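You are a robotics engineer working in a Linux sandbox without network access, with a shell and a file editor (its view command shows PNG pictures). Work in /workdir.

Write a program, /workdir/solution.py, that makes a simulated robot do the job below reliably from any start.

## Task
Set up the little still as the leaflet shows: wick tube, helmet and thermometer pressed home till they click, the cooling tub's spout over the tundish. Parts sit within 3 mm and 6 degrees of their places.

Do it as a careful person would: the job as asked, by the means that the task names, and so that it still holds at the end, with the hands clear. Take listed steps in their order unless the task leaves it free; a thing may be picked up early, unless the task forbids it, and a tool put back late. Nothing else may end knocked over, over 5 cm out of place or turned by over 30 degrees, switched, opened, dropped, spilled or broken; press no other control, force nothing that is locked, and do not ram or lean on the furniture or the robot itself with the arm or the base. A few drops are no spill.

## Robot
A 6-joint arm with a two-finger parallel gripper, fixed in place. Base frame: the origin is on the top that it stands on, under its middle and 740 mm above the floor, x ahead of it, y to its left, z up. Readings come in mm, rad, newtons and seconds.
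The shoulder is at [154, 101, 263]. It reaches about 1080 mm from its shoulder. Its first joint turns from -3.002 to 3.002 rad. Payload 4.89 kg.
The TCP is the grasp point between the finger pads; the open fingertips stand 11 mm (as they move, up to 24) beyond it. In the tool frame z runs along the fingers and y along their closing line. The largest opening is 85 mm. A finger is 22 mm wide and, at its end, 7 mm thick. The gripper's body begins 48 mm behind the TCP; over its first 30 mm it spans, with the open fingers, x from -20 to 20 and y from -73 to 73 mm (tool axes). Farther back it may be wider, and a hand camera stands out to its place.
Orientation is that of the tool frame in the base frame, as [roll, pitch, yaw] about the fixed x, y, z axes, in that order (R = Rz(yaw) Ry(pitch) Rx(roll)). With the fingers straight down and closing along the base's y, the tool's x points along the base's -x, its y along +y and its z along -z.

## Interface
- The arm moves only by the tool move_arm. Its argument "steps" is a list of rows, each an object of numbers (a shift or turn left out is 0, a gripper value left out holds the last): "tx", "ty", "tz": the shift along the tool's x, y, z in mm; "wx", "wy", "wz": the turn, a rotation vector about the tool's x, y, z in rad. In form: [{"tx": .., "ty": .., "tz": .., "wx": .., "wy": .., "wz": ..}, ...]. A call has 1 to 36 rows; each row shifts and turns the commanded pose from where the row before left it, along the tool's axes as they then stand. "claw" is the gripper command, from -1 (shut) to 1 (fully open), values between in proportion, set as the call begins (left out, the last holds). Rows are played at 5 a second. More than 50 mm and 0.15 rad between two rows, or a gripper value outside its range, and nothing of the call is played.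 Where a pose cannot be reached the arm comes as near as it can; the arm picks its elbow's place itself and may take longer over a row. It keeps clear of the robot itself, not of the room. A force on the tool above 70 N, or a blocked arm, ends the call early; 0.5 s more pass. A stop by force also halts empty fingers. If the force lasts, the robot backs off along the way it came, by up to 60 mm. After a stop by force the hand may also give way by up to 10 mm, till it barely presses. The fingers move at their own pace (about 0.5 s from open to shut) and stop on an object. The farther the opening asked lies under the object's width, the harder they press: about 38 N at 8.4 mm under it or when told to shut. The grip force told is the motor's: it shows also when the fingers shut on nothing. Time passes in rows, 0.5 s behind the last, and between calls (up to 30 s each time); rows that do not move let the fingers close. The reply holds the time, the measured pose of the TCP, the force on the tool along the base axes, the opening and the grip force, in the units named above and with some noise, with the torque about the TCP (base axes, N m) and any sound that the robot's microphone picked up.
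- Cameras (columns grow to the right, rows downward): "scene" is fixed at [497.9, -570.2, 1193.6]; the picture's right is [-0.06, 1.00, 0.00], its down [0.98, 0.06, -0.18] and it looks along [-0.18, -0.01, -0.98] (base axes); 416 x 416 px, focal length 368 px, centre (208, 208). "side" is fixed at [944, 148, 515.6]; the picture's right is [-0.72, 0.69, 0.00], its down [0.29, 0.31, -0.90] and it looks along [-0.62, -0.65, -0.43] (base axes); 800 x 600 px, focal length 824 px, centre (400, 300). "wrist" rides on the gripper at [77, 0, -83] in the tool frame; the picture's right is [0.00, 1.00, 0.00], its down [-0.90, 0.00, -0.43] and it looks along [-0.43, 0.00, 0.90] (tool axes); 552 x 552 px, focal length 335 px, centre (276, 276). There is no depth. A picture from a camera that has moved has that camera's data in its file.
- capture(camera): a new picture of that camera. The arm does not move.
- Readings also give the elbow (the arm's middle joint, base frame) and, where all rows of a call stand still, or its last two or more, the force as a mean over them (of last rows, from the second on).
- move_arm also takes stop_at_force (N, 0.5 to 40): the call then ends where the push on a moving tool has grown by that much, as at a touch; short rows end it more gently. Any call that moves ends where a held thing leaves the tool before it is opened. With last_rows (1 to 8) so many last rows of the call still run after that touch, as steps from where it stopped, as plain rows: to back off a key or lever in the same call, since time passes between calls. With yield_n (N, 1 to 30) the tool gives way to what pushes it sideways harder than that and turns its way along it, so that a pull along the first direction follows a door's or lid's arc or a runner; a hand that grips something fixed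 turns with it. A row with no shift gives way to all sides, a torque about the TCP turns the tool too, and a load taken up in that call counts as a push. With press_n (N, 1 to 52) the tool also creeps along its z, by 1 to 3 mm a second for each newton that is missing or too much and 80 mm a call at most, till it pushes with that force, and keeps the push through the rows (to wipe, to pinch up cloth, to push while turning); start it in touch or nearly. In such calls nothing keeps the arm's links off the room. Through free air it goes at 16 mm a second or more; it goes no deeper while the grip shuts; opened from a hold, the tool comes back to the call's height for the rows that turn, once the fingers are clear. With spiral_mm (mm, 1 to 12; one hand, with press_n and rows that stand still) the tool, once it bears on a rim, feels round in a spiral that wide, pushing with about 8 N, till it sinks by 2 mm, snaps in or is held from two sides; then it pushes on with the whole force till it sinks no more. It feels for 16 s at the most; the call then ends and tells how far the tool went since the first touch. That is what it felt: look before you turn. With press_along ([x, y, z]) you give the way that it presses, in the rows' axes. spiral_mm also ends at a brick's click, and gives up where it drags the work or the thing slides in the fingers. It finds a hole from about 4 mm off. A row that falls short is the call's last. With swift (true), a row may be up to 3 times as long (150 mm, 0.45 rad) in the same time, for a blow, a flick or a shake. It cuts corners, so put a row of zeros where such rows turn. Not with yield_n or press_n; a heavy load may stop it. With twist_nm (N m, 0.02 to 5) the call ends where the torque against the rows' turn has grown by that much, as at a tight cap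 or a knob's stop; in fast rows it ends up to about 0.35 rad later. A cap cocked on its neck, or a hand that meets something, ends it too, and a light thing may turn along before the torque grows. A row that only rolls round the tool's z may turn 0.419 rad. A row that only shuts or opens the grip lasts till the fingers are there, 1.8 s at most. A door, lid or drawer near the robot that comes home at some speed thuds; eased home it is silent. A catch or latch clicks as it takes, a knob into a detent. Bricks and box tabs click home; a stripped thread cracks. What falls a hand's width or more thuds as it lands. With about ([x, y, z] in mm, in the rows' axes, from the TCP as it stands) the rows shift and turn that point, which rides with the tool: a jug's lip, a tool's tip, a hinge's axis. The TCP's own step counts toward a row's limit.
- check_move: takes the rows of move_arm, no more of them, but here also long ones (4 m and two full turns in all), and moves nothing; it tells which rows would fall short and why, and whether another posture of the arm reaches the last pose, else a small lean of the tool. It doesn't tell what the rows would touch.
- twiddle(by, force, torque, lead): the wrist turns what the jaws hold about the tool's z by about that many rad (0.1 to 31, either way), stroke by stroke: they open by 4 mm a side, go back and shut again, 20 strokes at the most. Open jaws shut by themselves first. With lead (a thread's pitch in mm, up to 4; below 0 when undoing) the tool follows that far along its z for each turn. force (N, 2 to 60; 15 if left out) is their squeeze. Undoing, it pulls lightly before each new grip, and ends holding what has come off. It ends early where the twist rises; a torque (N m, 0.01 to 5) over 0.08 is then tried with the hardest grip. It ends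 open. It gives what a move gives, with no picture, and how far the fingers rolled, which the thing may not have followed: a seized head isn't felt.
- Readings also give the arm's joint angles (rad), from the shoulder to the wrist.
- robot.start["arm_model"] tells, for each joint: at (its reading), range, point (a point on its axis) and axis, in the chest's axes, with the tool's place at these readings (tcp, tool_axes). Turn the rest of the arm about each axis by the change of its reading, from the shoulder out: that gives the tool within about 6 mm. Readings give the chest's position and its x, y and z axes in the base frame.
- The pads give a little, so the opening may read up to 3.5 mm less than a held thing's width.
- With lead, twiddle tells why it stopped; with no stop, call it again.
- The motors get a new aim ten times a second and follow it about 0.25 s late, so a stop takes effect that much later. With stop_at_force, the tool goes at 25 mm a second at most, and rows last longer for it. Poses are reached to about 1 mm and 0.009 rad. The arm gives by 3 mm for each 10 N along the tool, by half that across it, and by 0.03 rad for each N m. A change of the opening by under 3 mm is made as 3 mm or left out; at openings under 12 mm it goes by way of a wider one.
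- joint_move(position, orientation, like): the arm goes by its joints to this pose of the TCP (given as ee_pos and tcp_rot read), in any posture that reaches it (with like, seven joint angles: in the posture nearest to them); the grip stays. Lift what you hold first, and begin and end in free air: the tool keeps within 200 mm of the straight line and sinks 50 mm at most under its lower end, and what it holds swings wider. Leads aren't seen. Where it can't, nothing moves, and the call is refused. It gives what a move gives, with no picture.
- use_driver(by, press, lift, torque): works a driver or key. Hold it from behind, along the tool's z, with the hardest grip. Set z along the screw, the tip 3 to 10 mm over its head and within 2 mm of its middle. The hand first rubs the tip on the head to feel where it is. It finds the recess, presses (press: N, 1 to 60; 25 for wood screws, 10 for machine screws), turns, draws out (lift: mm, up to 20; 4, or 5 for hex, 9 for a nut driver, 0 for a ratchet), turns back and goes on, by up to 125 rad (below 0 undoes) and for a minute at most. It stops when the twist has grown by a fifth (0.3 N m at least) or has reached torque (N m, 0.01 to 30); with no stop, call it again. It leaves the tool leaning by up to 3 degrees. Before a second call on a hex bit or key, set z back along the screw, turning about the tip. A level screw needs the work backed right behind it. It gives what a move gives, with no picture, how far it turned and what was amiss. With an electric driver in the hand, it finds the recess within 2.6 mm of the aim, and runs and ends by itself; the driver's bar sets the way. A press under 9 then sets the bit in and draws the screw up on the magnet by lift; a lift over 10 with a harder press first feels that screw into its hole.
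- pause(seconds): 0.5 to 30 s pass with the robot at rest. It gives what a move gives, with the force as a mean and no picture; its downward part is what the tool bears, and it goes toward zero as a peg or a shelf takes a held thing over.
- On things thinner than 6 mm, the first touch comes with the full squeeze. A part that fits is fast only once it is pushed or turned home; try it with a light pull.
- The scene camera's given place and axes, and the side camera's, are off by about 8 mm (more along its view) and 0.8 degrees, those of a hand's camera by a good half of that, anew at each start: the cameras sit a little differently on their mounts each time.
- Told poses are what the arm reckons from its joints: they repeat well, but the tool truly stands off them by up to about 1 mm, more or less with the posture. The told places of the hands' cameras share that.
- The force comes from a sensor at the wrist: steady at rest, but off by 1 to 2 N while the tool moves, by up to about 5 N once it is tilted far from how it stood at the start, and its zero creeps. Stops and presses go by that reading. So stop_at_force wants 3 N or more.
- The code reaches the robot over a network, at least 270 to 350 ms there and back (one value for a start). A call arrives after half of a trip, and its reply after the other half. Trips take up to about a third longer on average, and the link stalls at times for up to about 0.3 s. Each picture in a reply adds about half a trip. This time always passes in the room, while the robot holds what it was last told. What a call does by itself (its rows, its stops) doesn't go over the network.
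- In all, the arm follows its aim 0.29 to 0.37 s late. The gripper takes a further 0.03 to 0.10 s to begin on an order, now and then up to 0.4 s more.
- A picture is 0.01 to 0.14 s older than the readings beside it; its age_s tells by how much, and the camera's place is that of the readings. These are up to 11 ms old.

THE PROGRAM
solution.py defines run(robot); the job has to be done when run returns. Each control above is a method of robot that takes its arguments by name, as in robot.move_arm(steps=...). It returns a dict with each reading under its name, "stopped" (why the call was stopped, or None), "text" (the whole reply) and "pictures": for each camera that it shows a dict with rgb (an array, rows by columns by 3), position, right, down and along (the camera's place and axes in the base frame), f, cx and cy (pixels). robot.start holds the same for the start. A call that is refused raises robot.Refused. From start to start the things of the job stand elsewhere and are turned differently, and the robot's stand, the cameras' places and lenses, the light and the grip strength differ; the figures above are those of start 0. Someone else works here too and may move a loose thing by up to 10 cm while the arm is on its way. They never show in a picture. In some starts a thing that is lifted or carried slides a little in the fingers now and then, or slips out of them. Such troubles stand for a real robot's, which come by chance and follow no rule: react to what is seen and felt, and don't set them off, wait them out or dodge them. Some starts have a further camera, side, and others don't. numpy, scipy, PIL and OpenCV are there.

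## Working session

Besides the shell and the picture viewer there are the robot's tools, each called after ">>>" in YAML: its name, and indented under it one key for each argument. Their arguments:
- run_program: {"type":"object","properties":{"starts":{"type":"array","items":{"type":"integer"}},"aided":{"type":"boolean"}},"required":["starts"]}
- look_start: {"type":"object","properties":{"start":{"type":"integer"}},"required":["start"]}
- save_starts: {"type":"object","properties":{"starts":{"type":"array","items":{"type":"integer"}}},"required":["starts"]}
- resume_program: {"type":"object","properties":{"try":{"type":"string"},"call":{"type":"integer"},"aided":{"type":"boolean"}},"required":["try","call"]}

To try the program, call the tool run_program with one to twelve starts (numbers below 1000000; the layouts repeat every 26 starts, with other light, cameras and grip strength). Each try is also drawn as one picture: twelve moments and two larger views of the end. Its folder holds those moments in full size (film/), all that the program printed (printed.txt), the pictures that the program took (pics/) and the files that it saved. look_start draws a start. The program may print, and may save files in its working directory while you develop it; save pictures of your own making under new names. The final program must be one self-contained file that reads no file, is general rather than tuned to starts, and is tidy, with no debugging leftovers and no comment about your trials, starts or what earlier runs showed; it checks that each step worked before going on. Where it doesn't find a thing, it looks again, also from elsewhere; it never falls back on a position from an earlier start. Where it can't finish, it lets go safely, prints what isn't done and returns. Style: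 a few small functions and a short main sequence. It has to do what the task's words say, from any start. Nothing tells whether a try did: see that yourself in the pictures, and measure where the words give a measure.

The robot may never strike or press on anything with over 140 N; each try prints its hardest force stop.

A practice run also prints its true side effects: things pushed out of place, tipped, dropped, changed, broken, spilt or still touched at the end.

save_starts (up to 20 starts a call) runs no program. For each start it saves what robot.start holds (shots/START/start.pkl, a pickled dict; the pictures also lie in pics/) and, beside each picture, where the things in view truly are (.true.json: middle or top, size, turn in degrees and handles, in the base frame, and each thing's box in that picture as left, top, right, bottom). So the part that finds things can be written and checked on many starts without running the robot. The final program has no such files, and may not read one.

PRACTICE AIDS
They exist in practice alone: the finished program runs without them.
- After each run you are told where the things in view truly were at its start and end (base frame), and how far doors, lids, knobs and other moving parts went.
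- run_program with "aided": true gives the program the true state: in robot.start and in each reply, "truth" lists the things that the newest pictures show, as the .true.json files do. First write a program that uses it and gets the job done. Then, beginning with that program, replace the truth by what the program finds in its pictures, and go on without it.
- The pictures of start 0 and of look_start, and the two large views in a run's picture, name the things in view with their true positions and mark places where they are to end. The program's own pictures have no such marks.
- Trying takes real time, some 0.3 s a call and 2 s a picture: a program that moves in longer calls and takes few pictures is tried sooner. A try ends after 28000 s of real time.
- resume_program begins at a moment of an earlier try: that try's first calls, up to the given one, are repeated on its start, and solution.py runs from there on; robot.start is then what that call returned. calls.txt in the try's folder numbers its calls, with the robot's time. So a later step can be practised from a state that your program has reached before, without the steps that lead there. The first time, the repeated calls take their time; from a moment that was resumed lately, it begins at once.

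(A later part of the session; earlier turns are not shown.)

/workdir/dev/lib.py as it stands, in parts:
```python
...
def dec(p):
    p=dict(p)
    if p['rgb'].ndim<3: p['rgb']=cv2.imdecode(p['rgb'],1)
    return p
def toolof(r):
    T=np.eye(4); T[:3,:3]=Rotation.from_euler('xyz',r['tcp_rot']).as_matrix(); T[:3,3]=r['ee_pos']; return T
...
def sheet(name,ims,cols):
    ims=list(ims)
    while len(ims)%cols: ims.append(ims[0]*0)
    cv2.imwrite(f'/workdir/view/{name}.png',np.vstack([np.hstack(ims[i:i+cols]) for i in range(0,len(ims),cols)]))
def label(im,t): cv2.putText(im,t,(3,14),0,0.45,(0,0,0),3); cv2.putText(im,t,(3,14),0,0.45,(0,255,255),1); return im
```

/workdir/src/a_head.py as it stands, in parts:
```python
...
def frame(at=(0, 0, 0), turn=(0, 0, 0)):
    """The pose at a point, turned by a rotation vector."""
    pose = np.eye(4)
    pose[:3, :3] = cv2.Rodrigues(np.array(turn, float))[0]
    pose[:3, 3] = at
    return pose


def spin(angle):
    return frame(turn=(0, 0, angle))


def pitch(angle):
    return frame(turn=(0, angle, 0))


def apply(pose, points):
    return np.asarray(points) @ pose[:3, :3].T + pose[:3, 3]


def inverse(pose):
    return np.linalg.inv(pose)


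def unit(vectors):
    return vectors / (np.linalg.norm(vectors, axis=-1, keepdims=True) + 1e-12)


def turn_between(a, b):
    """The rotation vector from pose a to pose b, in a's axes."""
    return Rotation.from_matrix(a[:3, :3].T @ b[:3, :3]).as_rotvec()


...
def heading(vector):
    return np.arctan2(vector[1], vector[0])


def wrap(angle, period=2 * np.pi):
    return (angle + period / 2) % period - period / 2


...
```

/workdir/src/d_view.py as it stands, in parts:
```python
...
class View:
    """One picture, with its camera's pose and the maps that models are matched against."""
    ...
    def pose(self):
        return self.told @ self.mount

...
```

View /workdir/view/g1.png

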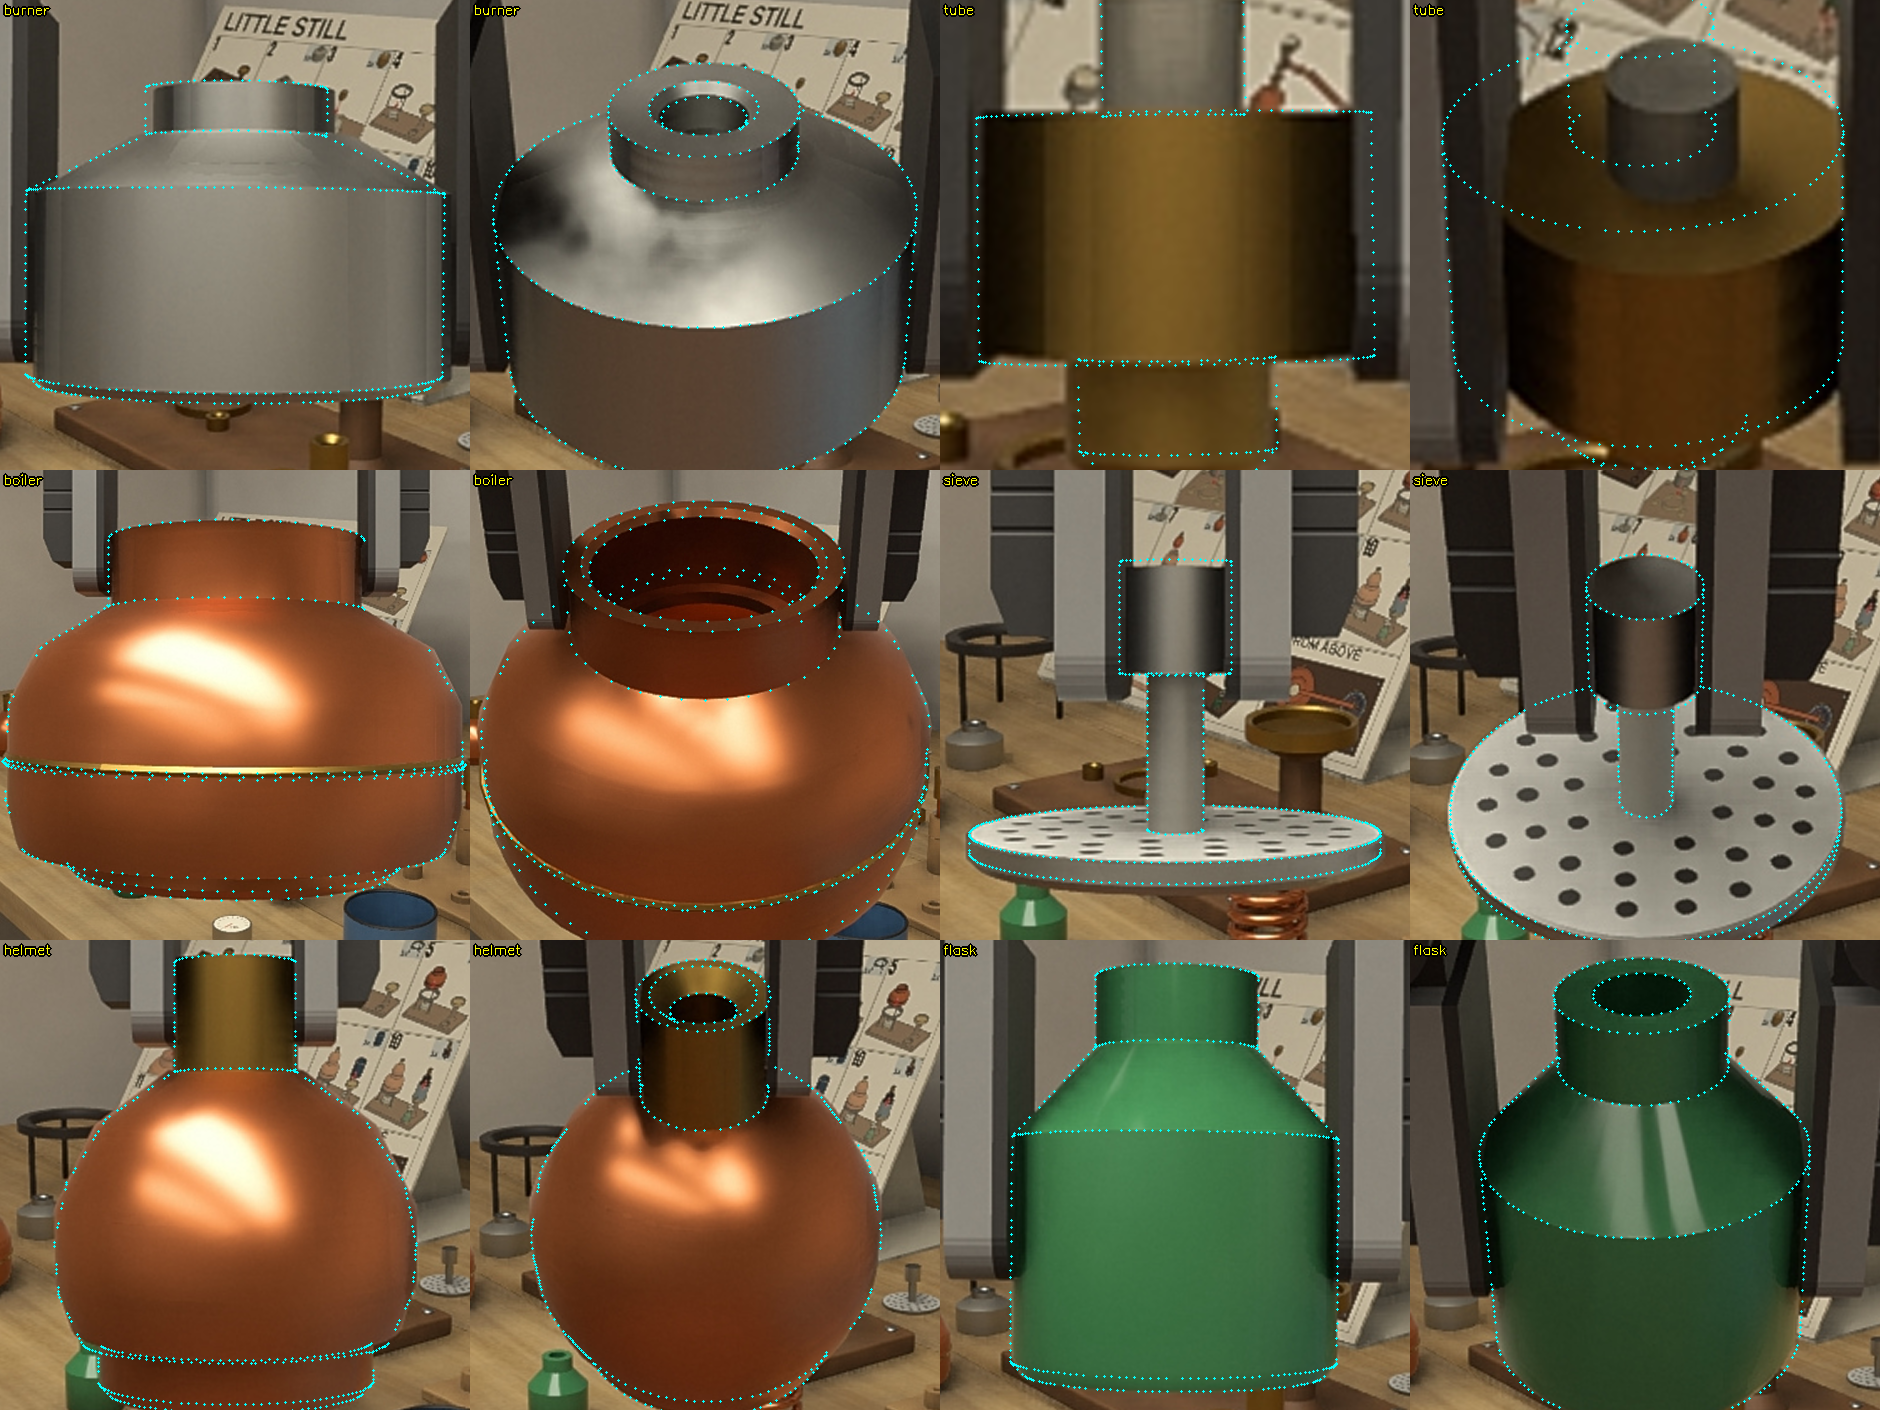

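View /workdir/view/g2.png

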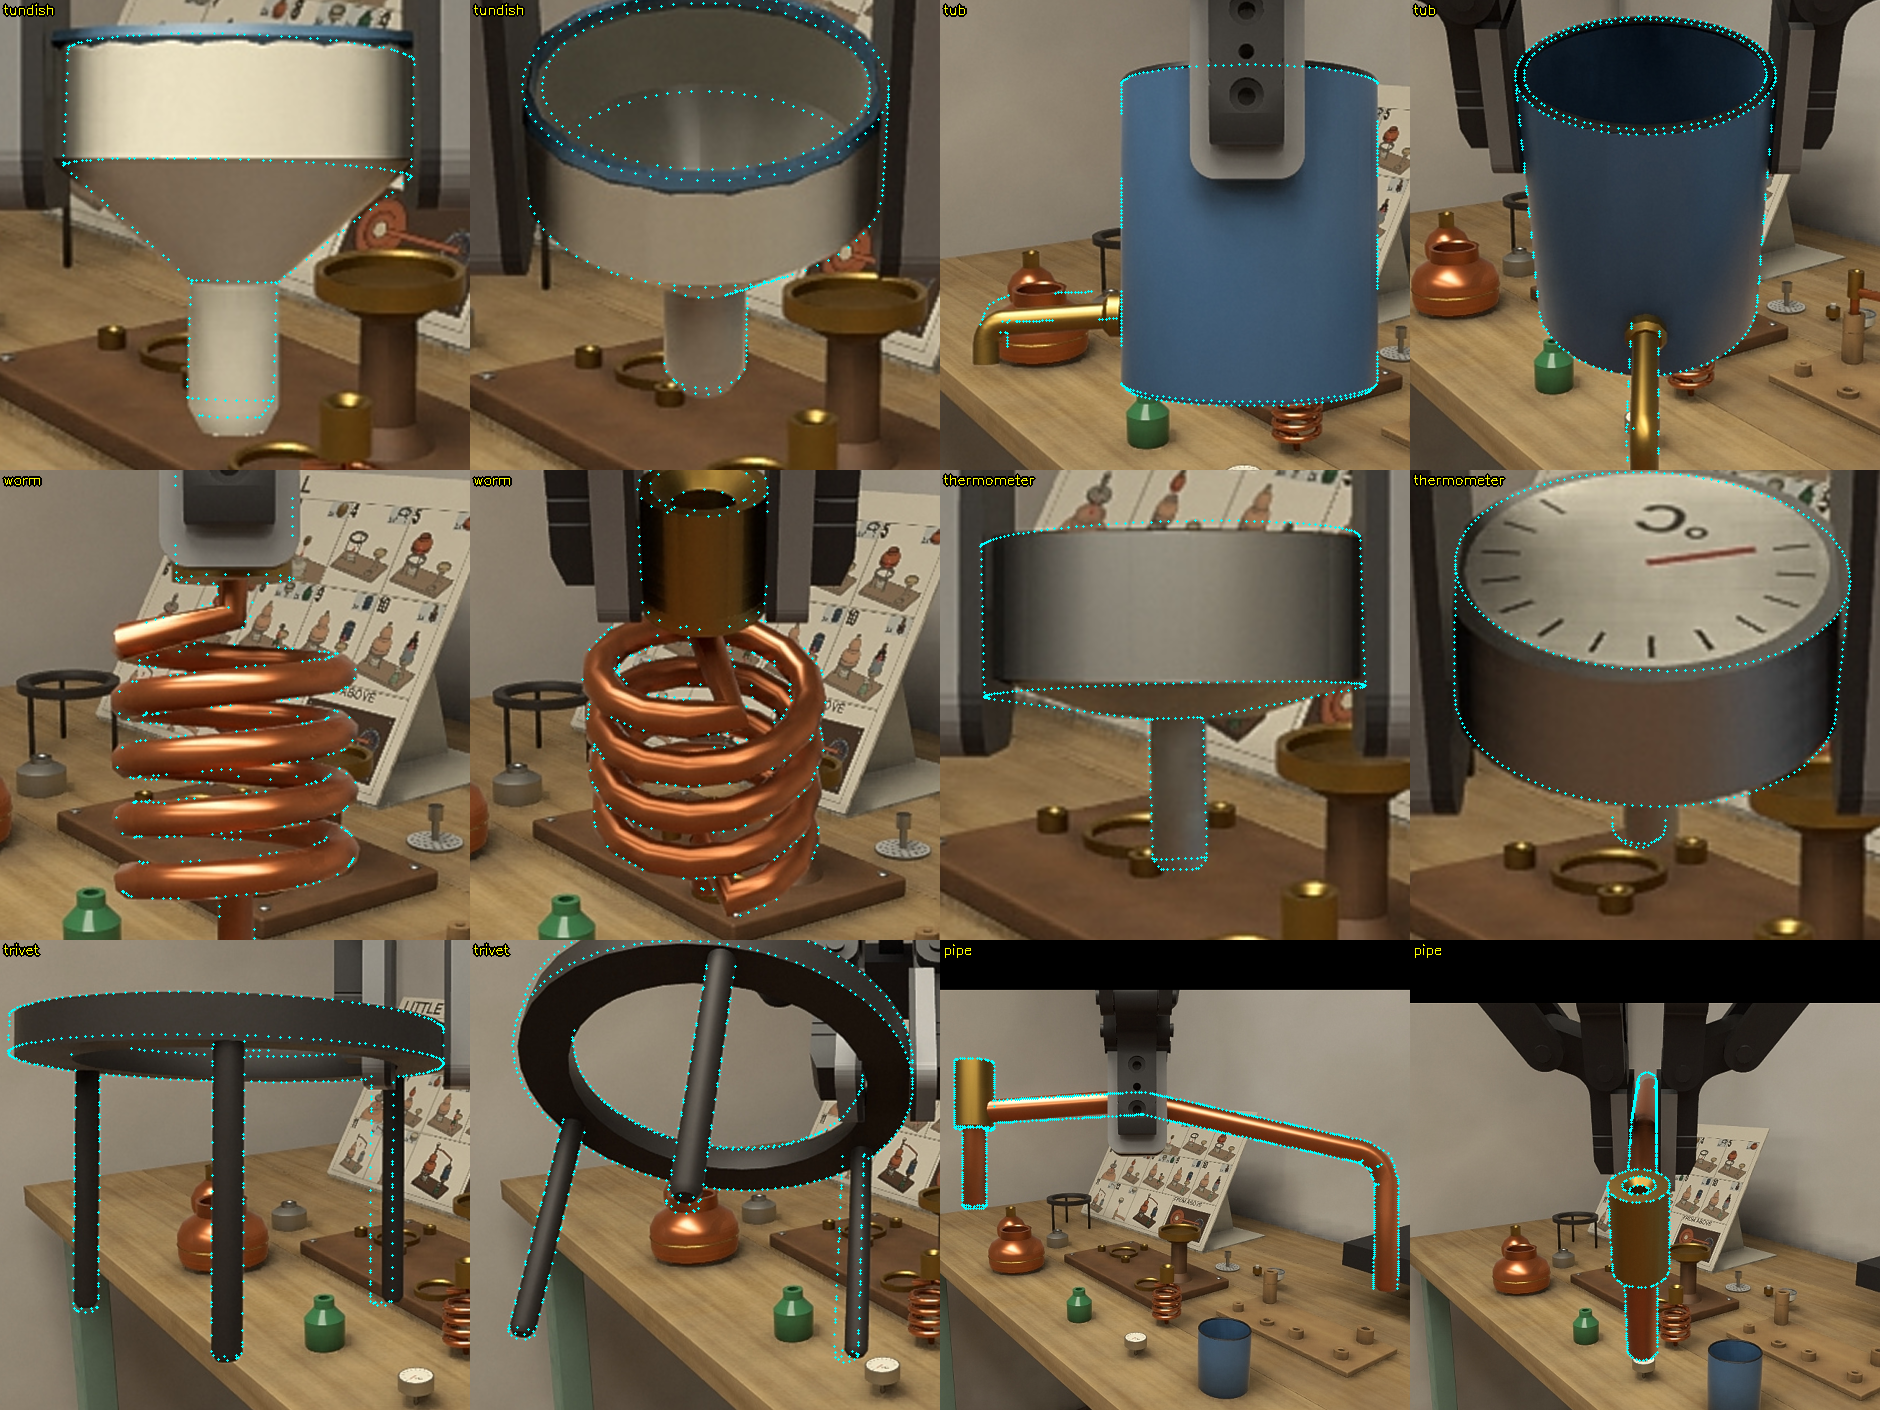

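```bash
cd /workdir; cat > dev/tri.py <<'E'
# hand-picked board points from montage b1 (rotated 180, scale 1.15, tiles 635)
exec(open('/workdir/dev/lib.py').read())
L=pickle.load(open('runs/005_start27/log.pkl','rb'))
V=[View(l[1]) for l in L[2:8]]
def ray(i,u):
    u=551-((np.array(u,float)-[635*(i%3),635*(i//3)]+.5)/1.15-.5)
    v=V[i]; return v.pose[:3,3],unit(v.pose[:3,:3]@np.r_[(u-v.centre)/v.focal,1])
def tri(obs):
    A=0;b=0
    for i,u in obs:
        o,d=ray(i,u); M=np.eye(3)-np.outer(d,d); A=A+M; b=b+M@o
    return np.linalg.solve(A,b).round(1)
def onz(i,u,z):
    o,d=ray(i,u); return (o+d*(z-o[2])/d[2]).round(1)
P=dict(screwFL=[(0,(118,444)),(1,(742,360)),(3,(152,1076))],screwFR=[(0,(501,449)),(1,(1150,358)),(2,(1547,465)),(4,(1022,1110))],
 screwBL=[(0,(156,273)),(1,(806,252)),(3,(217,874))],screwBR=[(2,(1767,388)),(4,(998,912)),(1,(1094,249))],
 sockB=[(0,(218,277)),(1,(862,246)),(3,(302,872)),(4,(695,910))],sockL=[(0,(150,361)),(1,(790,296)),(3,(212,957))],sockR=[(0,(263,361)),(1,(901,296)),(3,(383,957)),(4,(709,996))],
 ring=[(0,(212,335)),(1,(852,283)),(3,(299,931))],fring=[(0,(440,419)),(1,(1083,335)),(2,(1558,393)),(4,(936,1070))],dish=[(0,(467,285)),(2,(1674,254)),(4,(934,850))],
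 cFL=[(0,(100,462)),(1,(722,375)),(3,(119,1103))],cFR=[(0,(517,467)),(1,(1173,373)),(2,(1532,495)),(4,(1051,1134))],cBL=[(0,(146,264)),(1,(797,245)),(3,(203,867))],cBR=[(2,(1791,402)),(4,(1014,905))])
for k,o in P.items(): print(k,tri(o))
for u in [(1416,1062),(1789,1060),(1742,939),(1452,940)]: print('rack',onz(5,u,8))
for u in [(1451,1016),(1543,1021),(1625,1016),(1738,1016),(1704,943)]: print('rs',onz(5,u,18),onz(5,u,13))
print(tri([(5,(1451,1016)),(4,(1176,972)),(0,(610,340))]), tri([(5,(1466,903)),(4,(1178,855)),(1,(1224,202))]))
print('stand',[onz(5,u,z) for u,z in (((1568,766),90),((1568,823),45),((1572,685),90))])
E
python3 dev/tri.py
```

```text
screwFL [ 365.  -630.4   19.4]
screwFR [ 366.6 -380.    22.9]
screwBL [ 231.9 -630.1   18.3]
screwBR [ 239.3 -379.2   25. ]
sockB [ 240.3 -576.9   27. ]
sockL [ 309.9 -616.6   27.2]
sockR [ 309.  -537.2   26.2]
ring [ 287.8 -577.1   22.9]
fring [ 348.8 -417.2   25.3]
dish [ 289.  -417.3  100.9]
cFL [ 375.6 -639.4   18.2]
cFR [ 376.6 -369.7   20.6]
cBL [ 224.6 -639.7   19.9]
cBR [ 231.  -368.1   23.6]
rack [ 310.2 -300.7    8. ]
rack [310.5 -81.2   8. ]
rack [208.1 -79.6   8. ]
rack [ 207.4 -304.     8. ]
rs [ 284.8 -283.7   18. ] [ 281.4 -285.8   13. ]
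rs [ 288.9 -226.8   18. ] [ 285.5 -227.4   13. ]
rs [ 285.6 -176.6   18. ] [ 282.2 -176.    13. ]
rs [ 286.1 -107.3   18. ] [ 282.7 -104.9   13. ]
rs [ 222.4 -114.3   18. ] [ 217.3 -112.1   13. ]
[ 287.5 -282.1   21.2] [ 229.6 -275.9   61.8]
stand [array([  80.6, -214.8,   90. ]), array([  93.6, -216.1,   45. ]), array([-208.3, -217.4,   90. ])]
```

```bash
cd /workdir; cat > src/f_arm.py <<'E'
# ---------------------------------------------------------------- the arm's geometry

SHOULDER = np.array([60.0, 0.0, 263.0])
UPPER_ARM, FOREARM, WRIST_ASIDE, WRIST_AHEAD, HAND = 425.0, 392.0, 134.0, 100.0, 242.0
JOINT_LOW = np.array([-2.9, -1.5, 0.2, -1.05, 0.35, -3.0])
JOINT_HIGH = np.array([2.9, 1.9, 2.72, 4.6, 2.8, 3.0])
WIDE = 85.0
LENS = frame((77, 0, -83)) @ pitch(-np.arcsin(0.43)) @ spin(np.pi / 2)


def arm_chain(joints):
    """The tool's pose at these joint angles, and the places of the joints from the elbow out."""
    swing, shoulder, elbow, wrist, side, roll = joints
    upper = frame(SHOULDER) @ spin(swing) @ pitch(shoulder)
    fore = upper @ frame((0, 7, UPPER_ARM)) @ pitch(elbow)
    first = fore @ frame((0, 0, FOREARM)) @ pitch(-wrist)
    second = first @ frame((0, WRIST_ASIDE - 7, 0))
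    third = second @ frame((WRIST_AHEAD, 0, 0), (-side, 0, 0))
    tool = third @ frame(turn=(-np.pi / 2, 0, 0)) @ frame((0, 0, HAND)) @ spin(roll + np.pi)
    return tool, np.array([pose[:3, 3] for pose in (fore, first, second, third, tool @ frame((0, 0, -160)))])


def arm_joints(tool):
    """The elbow-up joint angles for a tool pose, or None where it is out of comfortable reach."""
    x, y, z = apply(tool, (0, 0, -HAND)) - SHOULDER
    if np.hypot(x, y) < WRIST_ASIDE + 20:
        return None
    swing = wrap(np.arctan2(y, x) - np.arcsin(WRIST_ASIDE / np.hypot(x, y)))
    axes = spin(-swing)[:3, :3] @ tool[:3, :3]
    side, lean = np.arccos(axes[1, 2]), np.arctan2(-axes[0, 2], -axes[2, 2])
    out = np.sqrt(x * x + y * y - WRIST_ASIDE ** 2) - WRIST_AHEAD * np.cos(lean)
    high = z + WRIST_AHEAD * np.sin(lean)
    bend = (out ** 2 + high ** 2 - UPPER_ARM ** 2 - FOREARM ** 2) / (2 * UPPER_ARM * FOREARM)
    if abs(bend) > 1:
        return None
    elbow = np.arccos(bend)
    shoulder = np.arctan2(out, high) - np.arctan2(FOREARM * np.sin(elbow), UPPER_ARM + FOREARM * bend)
    ahead = np.array([np.cos(lean), 0, -np.sin(lean)]) @ axes
    joints = np.array([swing, shoulder, elbow, shoulder + elbow - lean, side, np.arctan2(ahead[1], -ahead[0])])
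    return joints if np.all((joints > JOINT_LOW) & (joints < JOINT_HIGH)) else None


def fingertip(opening):
    """How far the fingertips stand beyond the tool point."""
    return np.interp(opening, (0, 15, 30, 50, 70, 85), (23.9, 24.3, 23.8, 21.0, 16.3, 11.0))


def hand_boxes(opening):
    """(low corner, high corner) of the boxes that make up the hand's +y half, in the tool frame."""
    gap, tip = opening / 2, fingertip(opening)
    return np.array([[(-8, gap, tip - 38), (8, gap + 7.5, tip)],
                     [(-11, gap, tip - 38), (11, gap + 7.5, tip - 2.5)],
                     [(-7.5, gap, tip - 38), (7.5, gap + 15, tip - 7)],
                     [(-14, gap, tip - 48), (14, gap + 21, tip - 38)],
                     [(-20, gap - 6, -95), (20, gap + 33, tip - 48)],
                     [(-20, 0, -95), (20, 45, -48)],
                     [(-38, 0, -150), (38, 55, -78)],
                     [(20, 0, -115), (102, 22, -66)]])


def box_corners(boxes):
    """The corners of the hand's boxes, on both sides."""
    picks = np.array(list(itertools.product((0, 1), repeat=3)))
    corners = boxes[:, picks, np.arange(3)]
    return np.vstack([corners, corners * (1, -1, 1)])


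def box_distance(points, boxes):
    """The least distance from any of the points to any of the boxes; below 0 inside."""
    outside = np.maximum(boxes[:, :1] - points, points - boxes[:, 1:])
    return (np.linalg.norm(np.maximum(outside, 0), axis=2) + np.minimum(outside.max(2), 0)).min(initial=200.0)


E
cat > dev/collect.py <<'E'
import pickle
def rows_for(poses):
    out=[]
    for a,b in zip(poses,poses[1:]):
        out.append(dict(zip(('tx','ty','tz','wx','wy','wz'),map(float,(*(inverse(a)@b)[:3,3],*turn_between(a,b))))))
    return out
def run(robot):
    log=[]; st={'r':robot.start}
    def tool():
        r=st['r']; return frame(r['ee_pos'],Rotation.from_euler('xyz',r['tcp_rot']).as_rotvec())
    def jmove(q1):
        q0=np.delete(st['r']['joint angles'],2)
        for n in range(2,200):
            P=[arm_chain(q0+(q1-q0)*k/n)[0] for k in range(n+1)]
            R=rows_for(P)
            if all(np.linalg.norm([r['tx'],r['ty'],r['tz']])<48 and np.linalg.norm([r['wx'],r['wy'],r['wz']])<.145 for r in R): break
        for i in range(0,len(R),36): st['r']=robot.move_arm(steps=R[i:i+36])
    def shot(tag):
        c=robot.capture(camera='wrist'); p=c['pictures']['wrist']
        p['rgb']=cv2.imencode('.jpg',p['rgb'],[1,97,cv2.IMWRITE_JPEG_SAMPLING_FACTOR,cv2.IMWRITE_JPEG_SAMPLING_FACTOR_444])[1]
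        log.append((tag,p,{k:v for k,v in st['r'].items() if k!='pictures'},c['truth']))
    T={t['name'].split()[-1]:t for t in robot.start['truth']}
    p=T['pipe']; B=frame([*p['centre'][:2],0])@spin(np.radians(p['yaw']))@frame([-302,-72,0])
    def look(tag,target,dist,az0,el0,zmin=190):
        best=None
        for daz in np.arange(-6,6)*np.pi/6:
            for el in (1.5,1.3,1.12,0.95,0.8):
                cam=frame(target)@spin(az0+daz)@pitch(-el-np.pi/2)@frame([0,0,-dist])@spin(np.pi/2)
                t=cam@inverse(LENS); q=arm_joints(t)
                if q is None or t[2,3]<zmin: continue
                if t[2,3]<310 and apply(inverse(B),apply(t,box_corners(hand_boxes(85)).reshape(-1,3)))[:,1].max()>170: continue
                cost=abs(daz)+2*abs(el-el0)
                if best is None or cost<best[0]: best=(cost,q,t)
        if best is None: print('none',tag); return
        jmove(best[1]); e=inverse(best[2])@tool()
        if np.linalg.norm(e[:3,3])>8 or st['r']['stopped']: print(tag,e[:3,3].round(1),st['r']['stopped'],best[1].round(2))
        shot(tag)
    S=robot.start['pictures']['scene']; aim=S['position']-S['along']*S['position'][2]/S['along'][2]
    a=heading(B[:3,0])
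    look('high',aim,520,heading(SHOULDER-aim),1.4,320)
    for k in range(4): look('cal',apply(B,[0,0,30]),270,a+np.pi/4+k*np.pi/2,1.12 if k%2 else 1.3,150)
    for y,xs in ((-90,(400,200,0,-200,-400)),(70,(-400,-200,0,200,400))):
        for x in xs: look('survey',apply(B,[x,y,0]),330,a+np.sign(y)*np.pi/2,1.5)
    rng=np.random.default_rng(int(abs(robot.start['ee_pos'][0])*10))
    for n,t in sorted(T.items(),key=lambda e:apply(inverse(B),e[1]['centre'])[0],reverse=True):
        if n=='leaflet': continue
        for k in range(2 if t['tilt'] else 1): look(n,np.array(t['centre']),250 if t['centre'][2]<25 else 240,rng.uniform(0,6.28),1.12,135)
    pickle.dump((robot.start['truth'],log),open('log.pkl','wb'))
E
python3 - <<'E'
exec(open('/workdir/dev/lib.py').read())
L=pickle.load(open('runs/005_start27/log.pkl','rb'))
for t,p,r in L[::4]:
    q=np.delete(r['joint angles'],2); T=toolof(r); F=arm_chain(q)[0]
    print((inverse(T)@F)[:3,3].round(1),turn_between(T,F).round(3),None if arm_joints(T) is None else (arm_joints(T)-q).round(3), (inverse(T@LENS)@View(p).told)[:3,3].round(1), turn_between(T@LENS,View(p).told).round(3))
cam=frame([0,0,0])@spin(0)@pitch(-1.126-np.pi/2)@frame([0,0,-300])@spin(np.pi/2); print(cam.round(2),(cam@inverse(LENS)).round(2))
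E
```

```text
[-0.1  0.1  0.2] [-0.002  0.    -0.001] [-0.    -0.001  0.001  0.002 -0.     0.   ] [-0.2  1.1 -0.5] [-0.001  0.001  0.001]
[ 1.  -0.3  0. ] [-0.001  0.002 -0.002] [-0.     0.001 -0.002  0.     0.002  0.001] [ 0.3  0.3 -1.1] [0.    0.001 0.   ]
[ 0.3  0.4 -0.3] [-0.001  0.001  0.001] [ 0.    -0.     0.001 -0.    -0.    -0.001] [ 0.2 -0.1 -0.8] [ 0.    -0.001  0.001]
[ 0.5 -0.5  0.1] [ 0.001 -0.    -0.   ] [-0.001 -0.    -0.     0.     0.    -0.001] [-0.2  0.1 -1.2] [ 0. -0. -0.]
[ 0.1  0.8 -0.1] [-0.001 -0.    -0.   ] [-0.001 -0.     0.    -0.     0.    -0.001] [ 0.8  0.5 -0.5] [-0.001  0.     0.001]
[[ -0.     0.9   -0.43 129.08]
 [  1.     0.     0.     0.  ]
 [  0.    -0.43  -0.9  270.81]
 [  0.     0.     0.     1.  ]] [[ -0.63   0.    -0.78 113.13]
 [  0.     1.     0.    -0.  ]
 [  0.78   0.    -0.63 158.72]
 [  0.     0.     0.     1.  ]]
```

```bash
cd /workdir; sed -i 's/@frame(\[0,0,-dist\])@spin(np.pi\/2)/@frame([0,0,-dist])@spin(-np.pi\/2)/' dev/collect.py; cat src/a_head.py src/f_arm.py dev/collect.py > solution.py
```

```text
(no output)
```

>>> run_program:
  starts: [56,60]
  aided: true

```text
start 56: the program ran to its end; ended at 117 s after 58 calls; force stops 0; side effects: none; picture: runs/009_start56/film.png
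truly, at the start (base frame, mm): spirit burner middle [487.0, -757.0, 16.0], turned 10.0 degrees; iron trivet middle [375.0, -822.0, 35.0], turned -11.0 degrees; copper boiler middle [234.0, -859.0, 36.0], turned -73.0 degrees; mash sieve middle [407.0, -481.0, 16.0], turned 111.0 degrees; sample flask middle [457.0, -267.0, 22.0], turned -1.0 degrees; enamel tundish middle [433.0, -368.0, 16.0], turned -139.0 degrees; cooling tub middle [408.0, -40.0, 34.0], turned 154.0 degrees; copper worm middle [361.0, -303.0, 20.0], turned -172.0 degrees; swan neck pipe middle [230.0, -201.0, 53.0], turned 90.0 degrees; brass wick tube middle [481.0, -537.0, 10.0], turned 96.0 degrees; copper helmet middle [469.0, -609.0, 35.0], turned -14.0 degrees; still thermometer middle [383.0, -277.0, 9.0], turned -163.0 degrees
truly, at the end (base frame, mm): spirit burner middle [487.0, -757.0, 16.0], turned 10.0 degrees; iron trivet middle [375.0, -822.0, 35.0], turned -11.0 degrees; copper boiler middle [234.0, -859.0, 36.0], turned -73.0 degrees; mash sieve middle [407.0, -481.0, 16.0], turned 111.0 degrees; sample flask middle [457.0, -267.0, 22.0], turned -1.0 degrees; enamel tundish middle [433.0, -368.0, 16.0], turned -139.0 degrees; cooling tub middle [408.0, -40.0, 34.0], turned 154.0 degrees; copper worm middle [361.0, -303.0, 20.0], turned -172.0 degrees; swan neck pipe middle [230.0, -201.0, 53.0], turned 90.0 degrees; brass wick tube middle [481.0, -537.0, 10.0], turned 96.0 degrees; copper helmet middle [469.0, -609.0, 35.0], turned -14.0 degrees; still thermometer middle [383.0, -277.0, 9.0], turned -163.0 degrees; leaflet middle [46.0, -781.0, 133.0], turned 90.0 degrees

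start 60: the program ran to its end; ended at 116 s after 60 calls; force stops 0; side effects: none; picture: runs/009_start60/film.png
truly, at the start (base frame, mm): spirit burner middle [186.0, -636.0, 16.0], turned -70.0 degrees; iron trivet middle [240.0, -847.0, 35.0], turned -59.0 degrees; copper boiler middle [283.0, -696.0, 36.0], turned 93.0 degrees; mash sieve middle [448.0, -439.0, 16.0], turned -158.0 degrees; sample flask middle [378.0, -204.0, 22.0], turned -124.0 degrees; enamel tundish middle [225.0, -306.0, 10.0], turned -178.0 degrees; cooling tub middle [479.0, -283.0, 34.0], turned -21.0 degrees; copper worm middle [258.0, -191.0, 28.0], turned -80.0 degrees; swan neck pipe middle [230.0, -151.0, 53.0], turned 90.0 degrees; brass wick tube middle [506.0, -46.0, 10.0], turned -85.0 degrees; copper helmet middle [455.0, -622.0, 35.0], turned 178.0 degrees; still thermometer middle [215.0, -437.0, 9.0], turned -137.0 degrees; leaflet middle [14.0, -709.0, 133.0], turned 99.0 degrees
truly, at the end (base frame, mm): spirit burner middle [186.0, -636.0, 16.0], turned -70.0 degrees; iron trivet middle [240.0, -847.0, 35.0], turned -59.0 degrees; copper boiler middle [283.0, -696.0, 36.0], turned 93.0 degrees; mash sieve middle [448.0, -439.0, 16.0], turned -158.0 degrees; sample flask middle [378.0, -204.0, 22.0], turned -124.0 degrees; enamel tundish middle [225.0, -306.0, 10.0], turned -178.0 degrees; cooling tub middle [479.0, -283.0, 34.0], turned -21.0 degrees; copper worm middle [258.0, -191.0, 28.0], turned -80.0 degrees; swan neck pipe middle [230.0, -151.0, 53.0], turned 90.0 degrees; brass wick tube middle [506.0, -46.0, 10.0], turned -85.0 degrees; copper helmet middle [455.0, -622.0, 35.0], turned 178.0 degrees; still thermometer middle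 [215.0, -437.0, 9.0], turned -137.0 degrees; leaflet middle [14.0, -709.0, 133.0], turned 99.0 degrees
survey [13.  15.5  3.9] stopped in row 9: the arm was blocked (forearm on something outside); the commanded pose is now the measured one [-0.85 -0.65  2.69  2.29  1.29  2.33]
survey [-12.5  -7.4  -4.3] stopped in row 5: the arm was blocked (forearm on something outside); the commanded pose is now the measured one [-0.68 -0.5   2.49  1.69  1.8  -0.65]
```

```bash
cd /workdir; sed -i 's/JOINT_LOW = np.array(\[-2.9, -1.5,/JOINT_LOW = np.array([-2.9, -0.3,/' src/f_arm.py; cat src/a_head.py src/f_arm.py dev/collect.py > solution.py; mkdir -p data; for s in 56 60; do cp runs/009_start$s/log.pkl data/$s.pkl; done; python3 - <<'E'
exec(open('/workdir/dev/lib.py').read())
T,L=pickle.load(open('data/60.pkl','rb'))
for t,p,r,_ in L:
    if r['stopped']: print(r['elbow'],r['joint angles'])
sheet('sv',[label(cv2.resize(dec(l[1])['rgb'][...,::-1],(380,380),interpolation=cv2.INTER_AREA),l[0]) for l in L[:15]],5)
E
```

```text
[-85.1, 165.0, 626.9] [-0.819, -0.541, 0.0, 2.648, 2.358, 1.326, 2.33]
[-80.0, 120.0, 646.0] [-0.672, -0.449, 0.0, 2.463, 1.717, 1.799, -0.632]
```

View /workdir/view/sv.png

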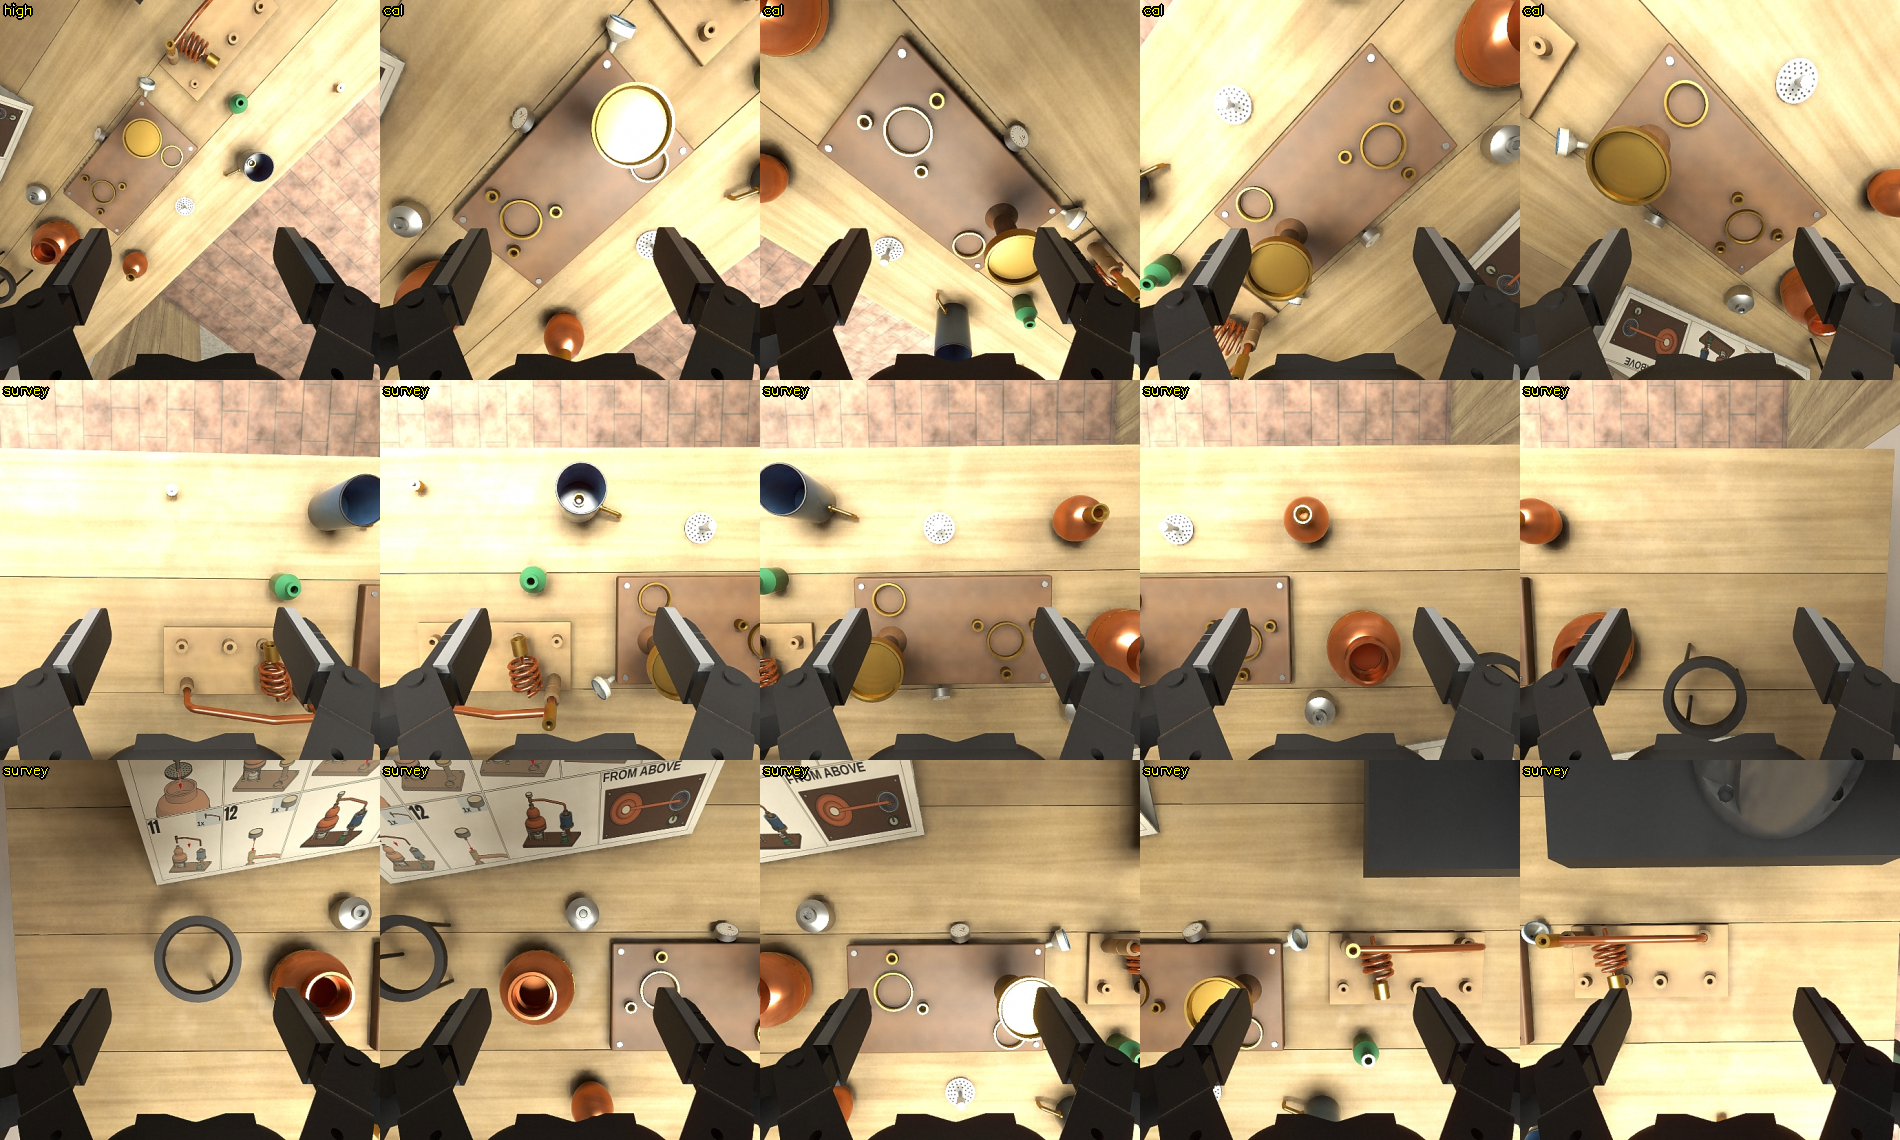

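```bash
cd /workdir; sed -i 's/JOINT_LOW = np.array(\[-2.9, -0.3,/JOINT_LOW = np.array([-2.9, -0.25,/' src/f_arm.py; cat src/a_head.py src/f_arm.py dev/collect.py > solution.py
```

```text
(no output)
```

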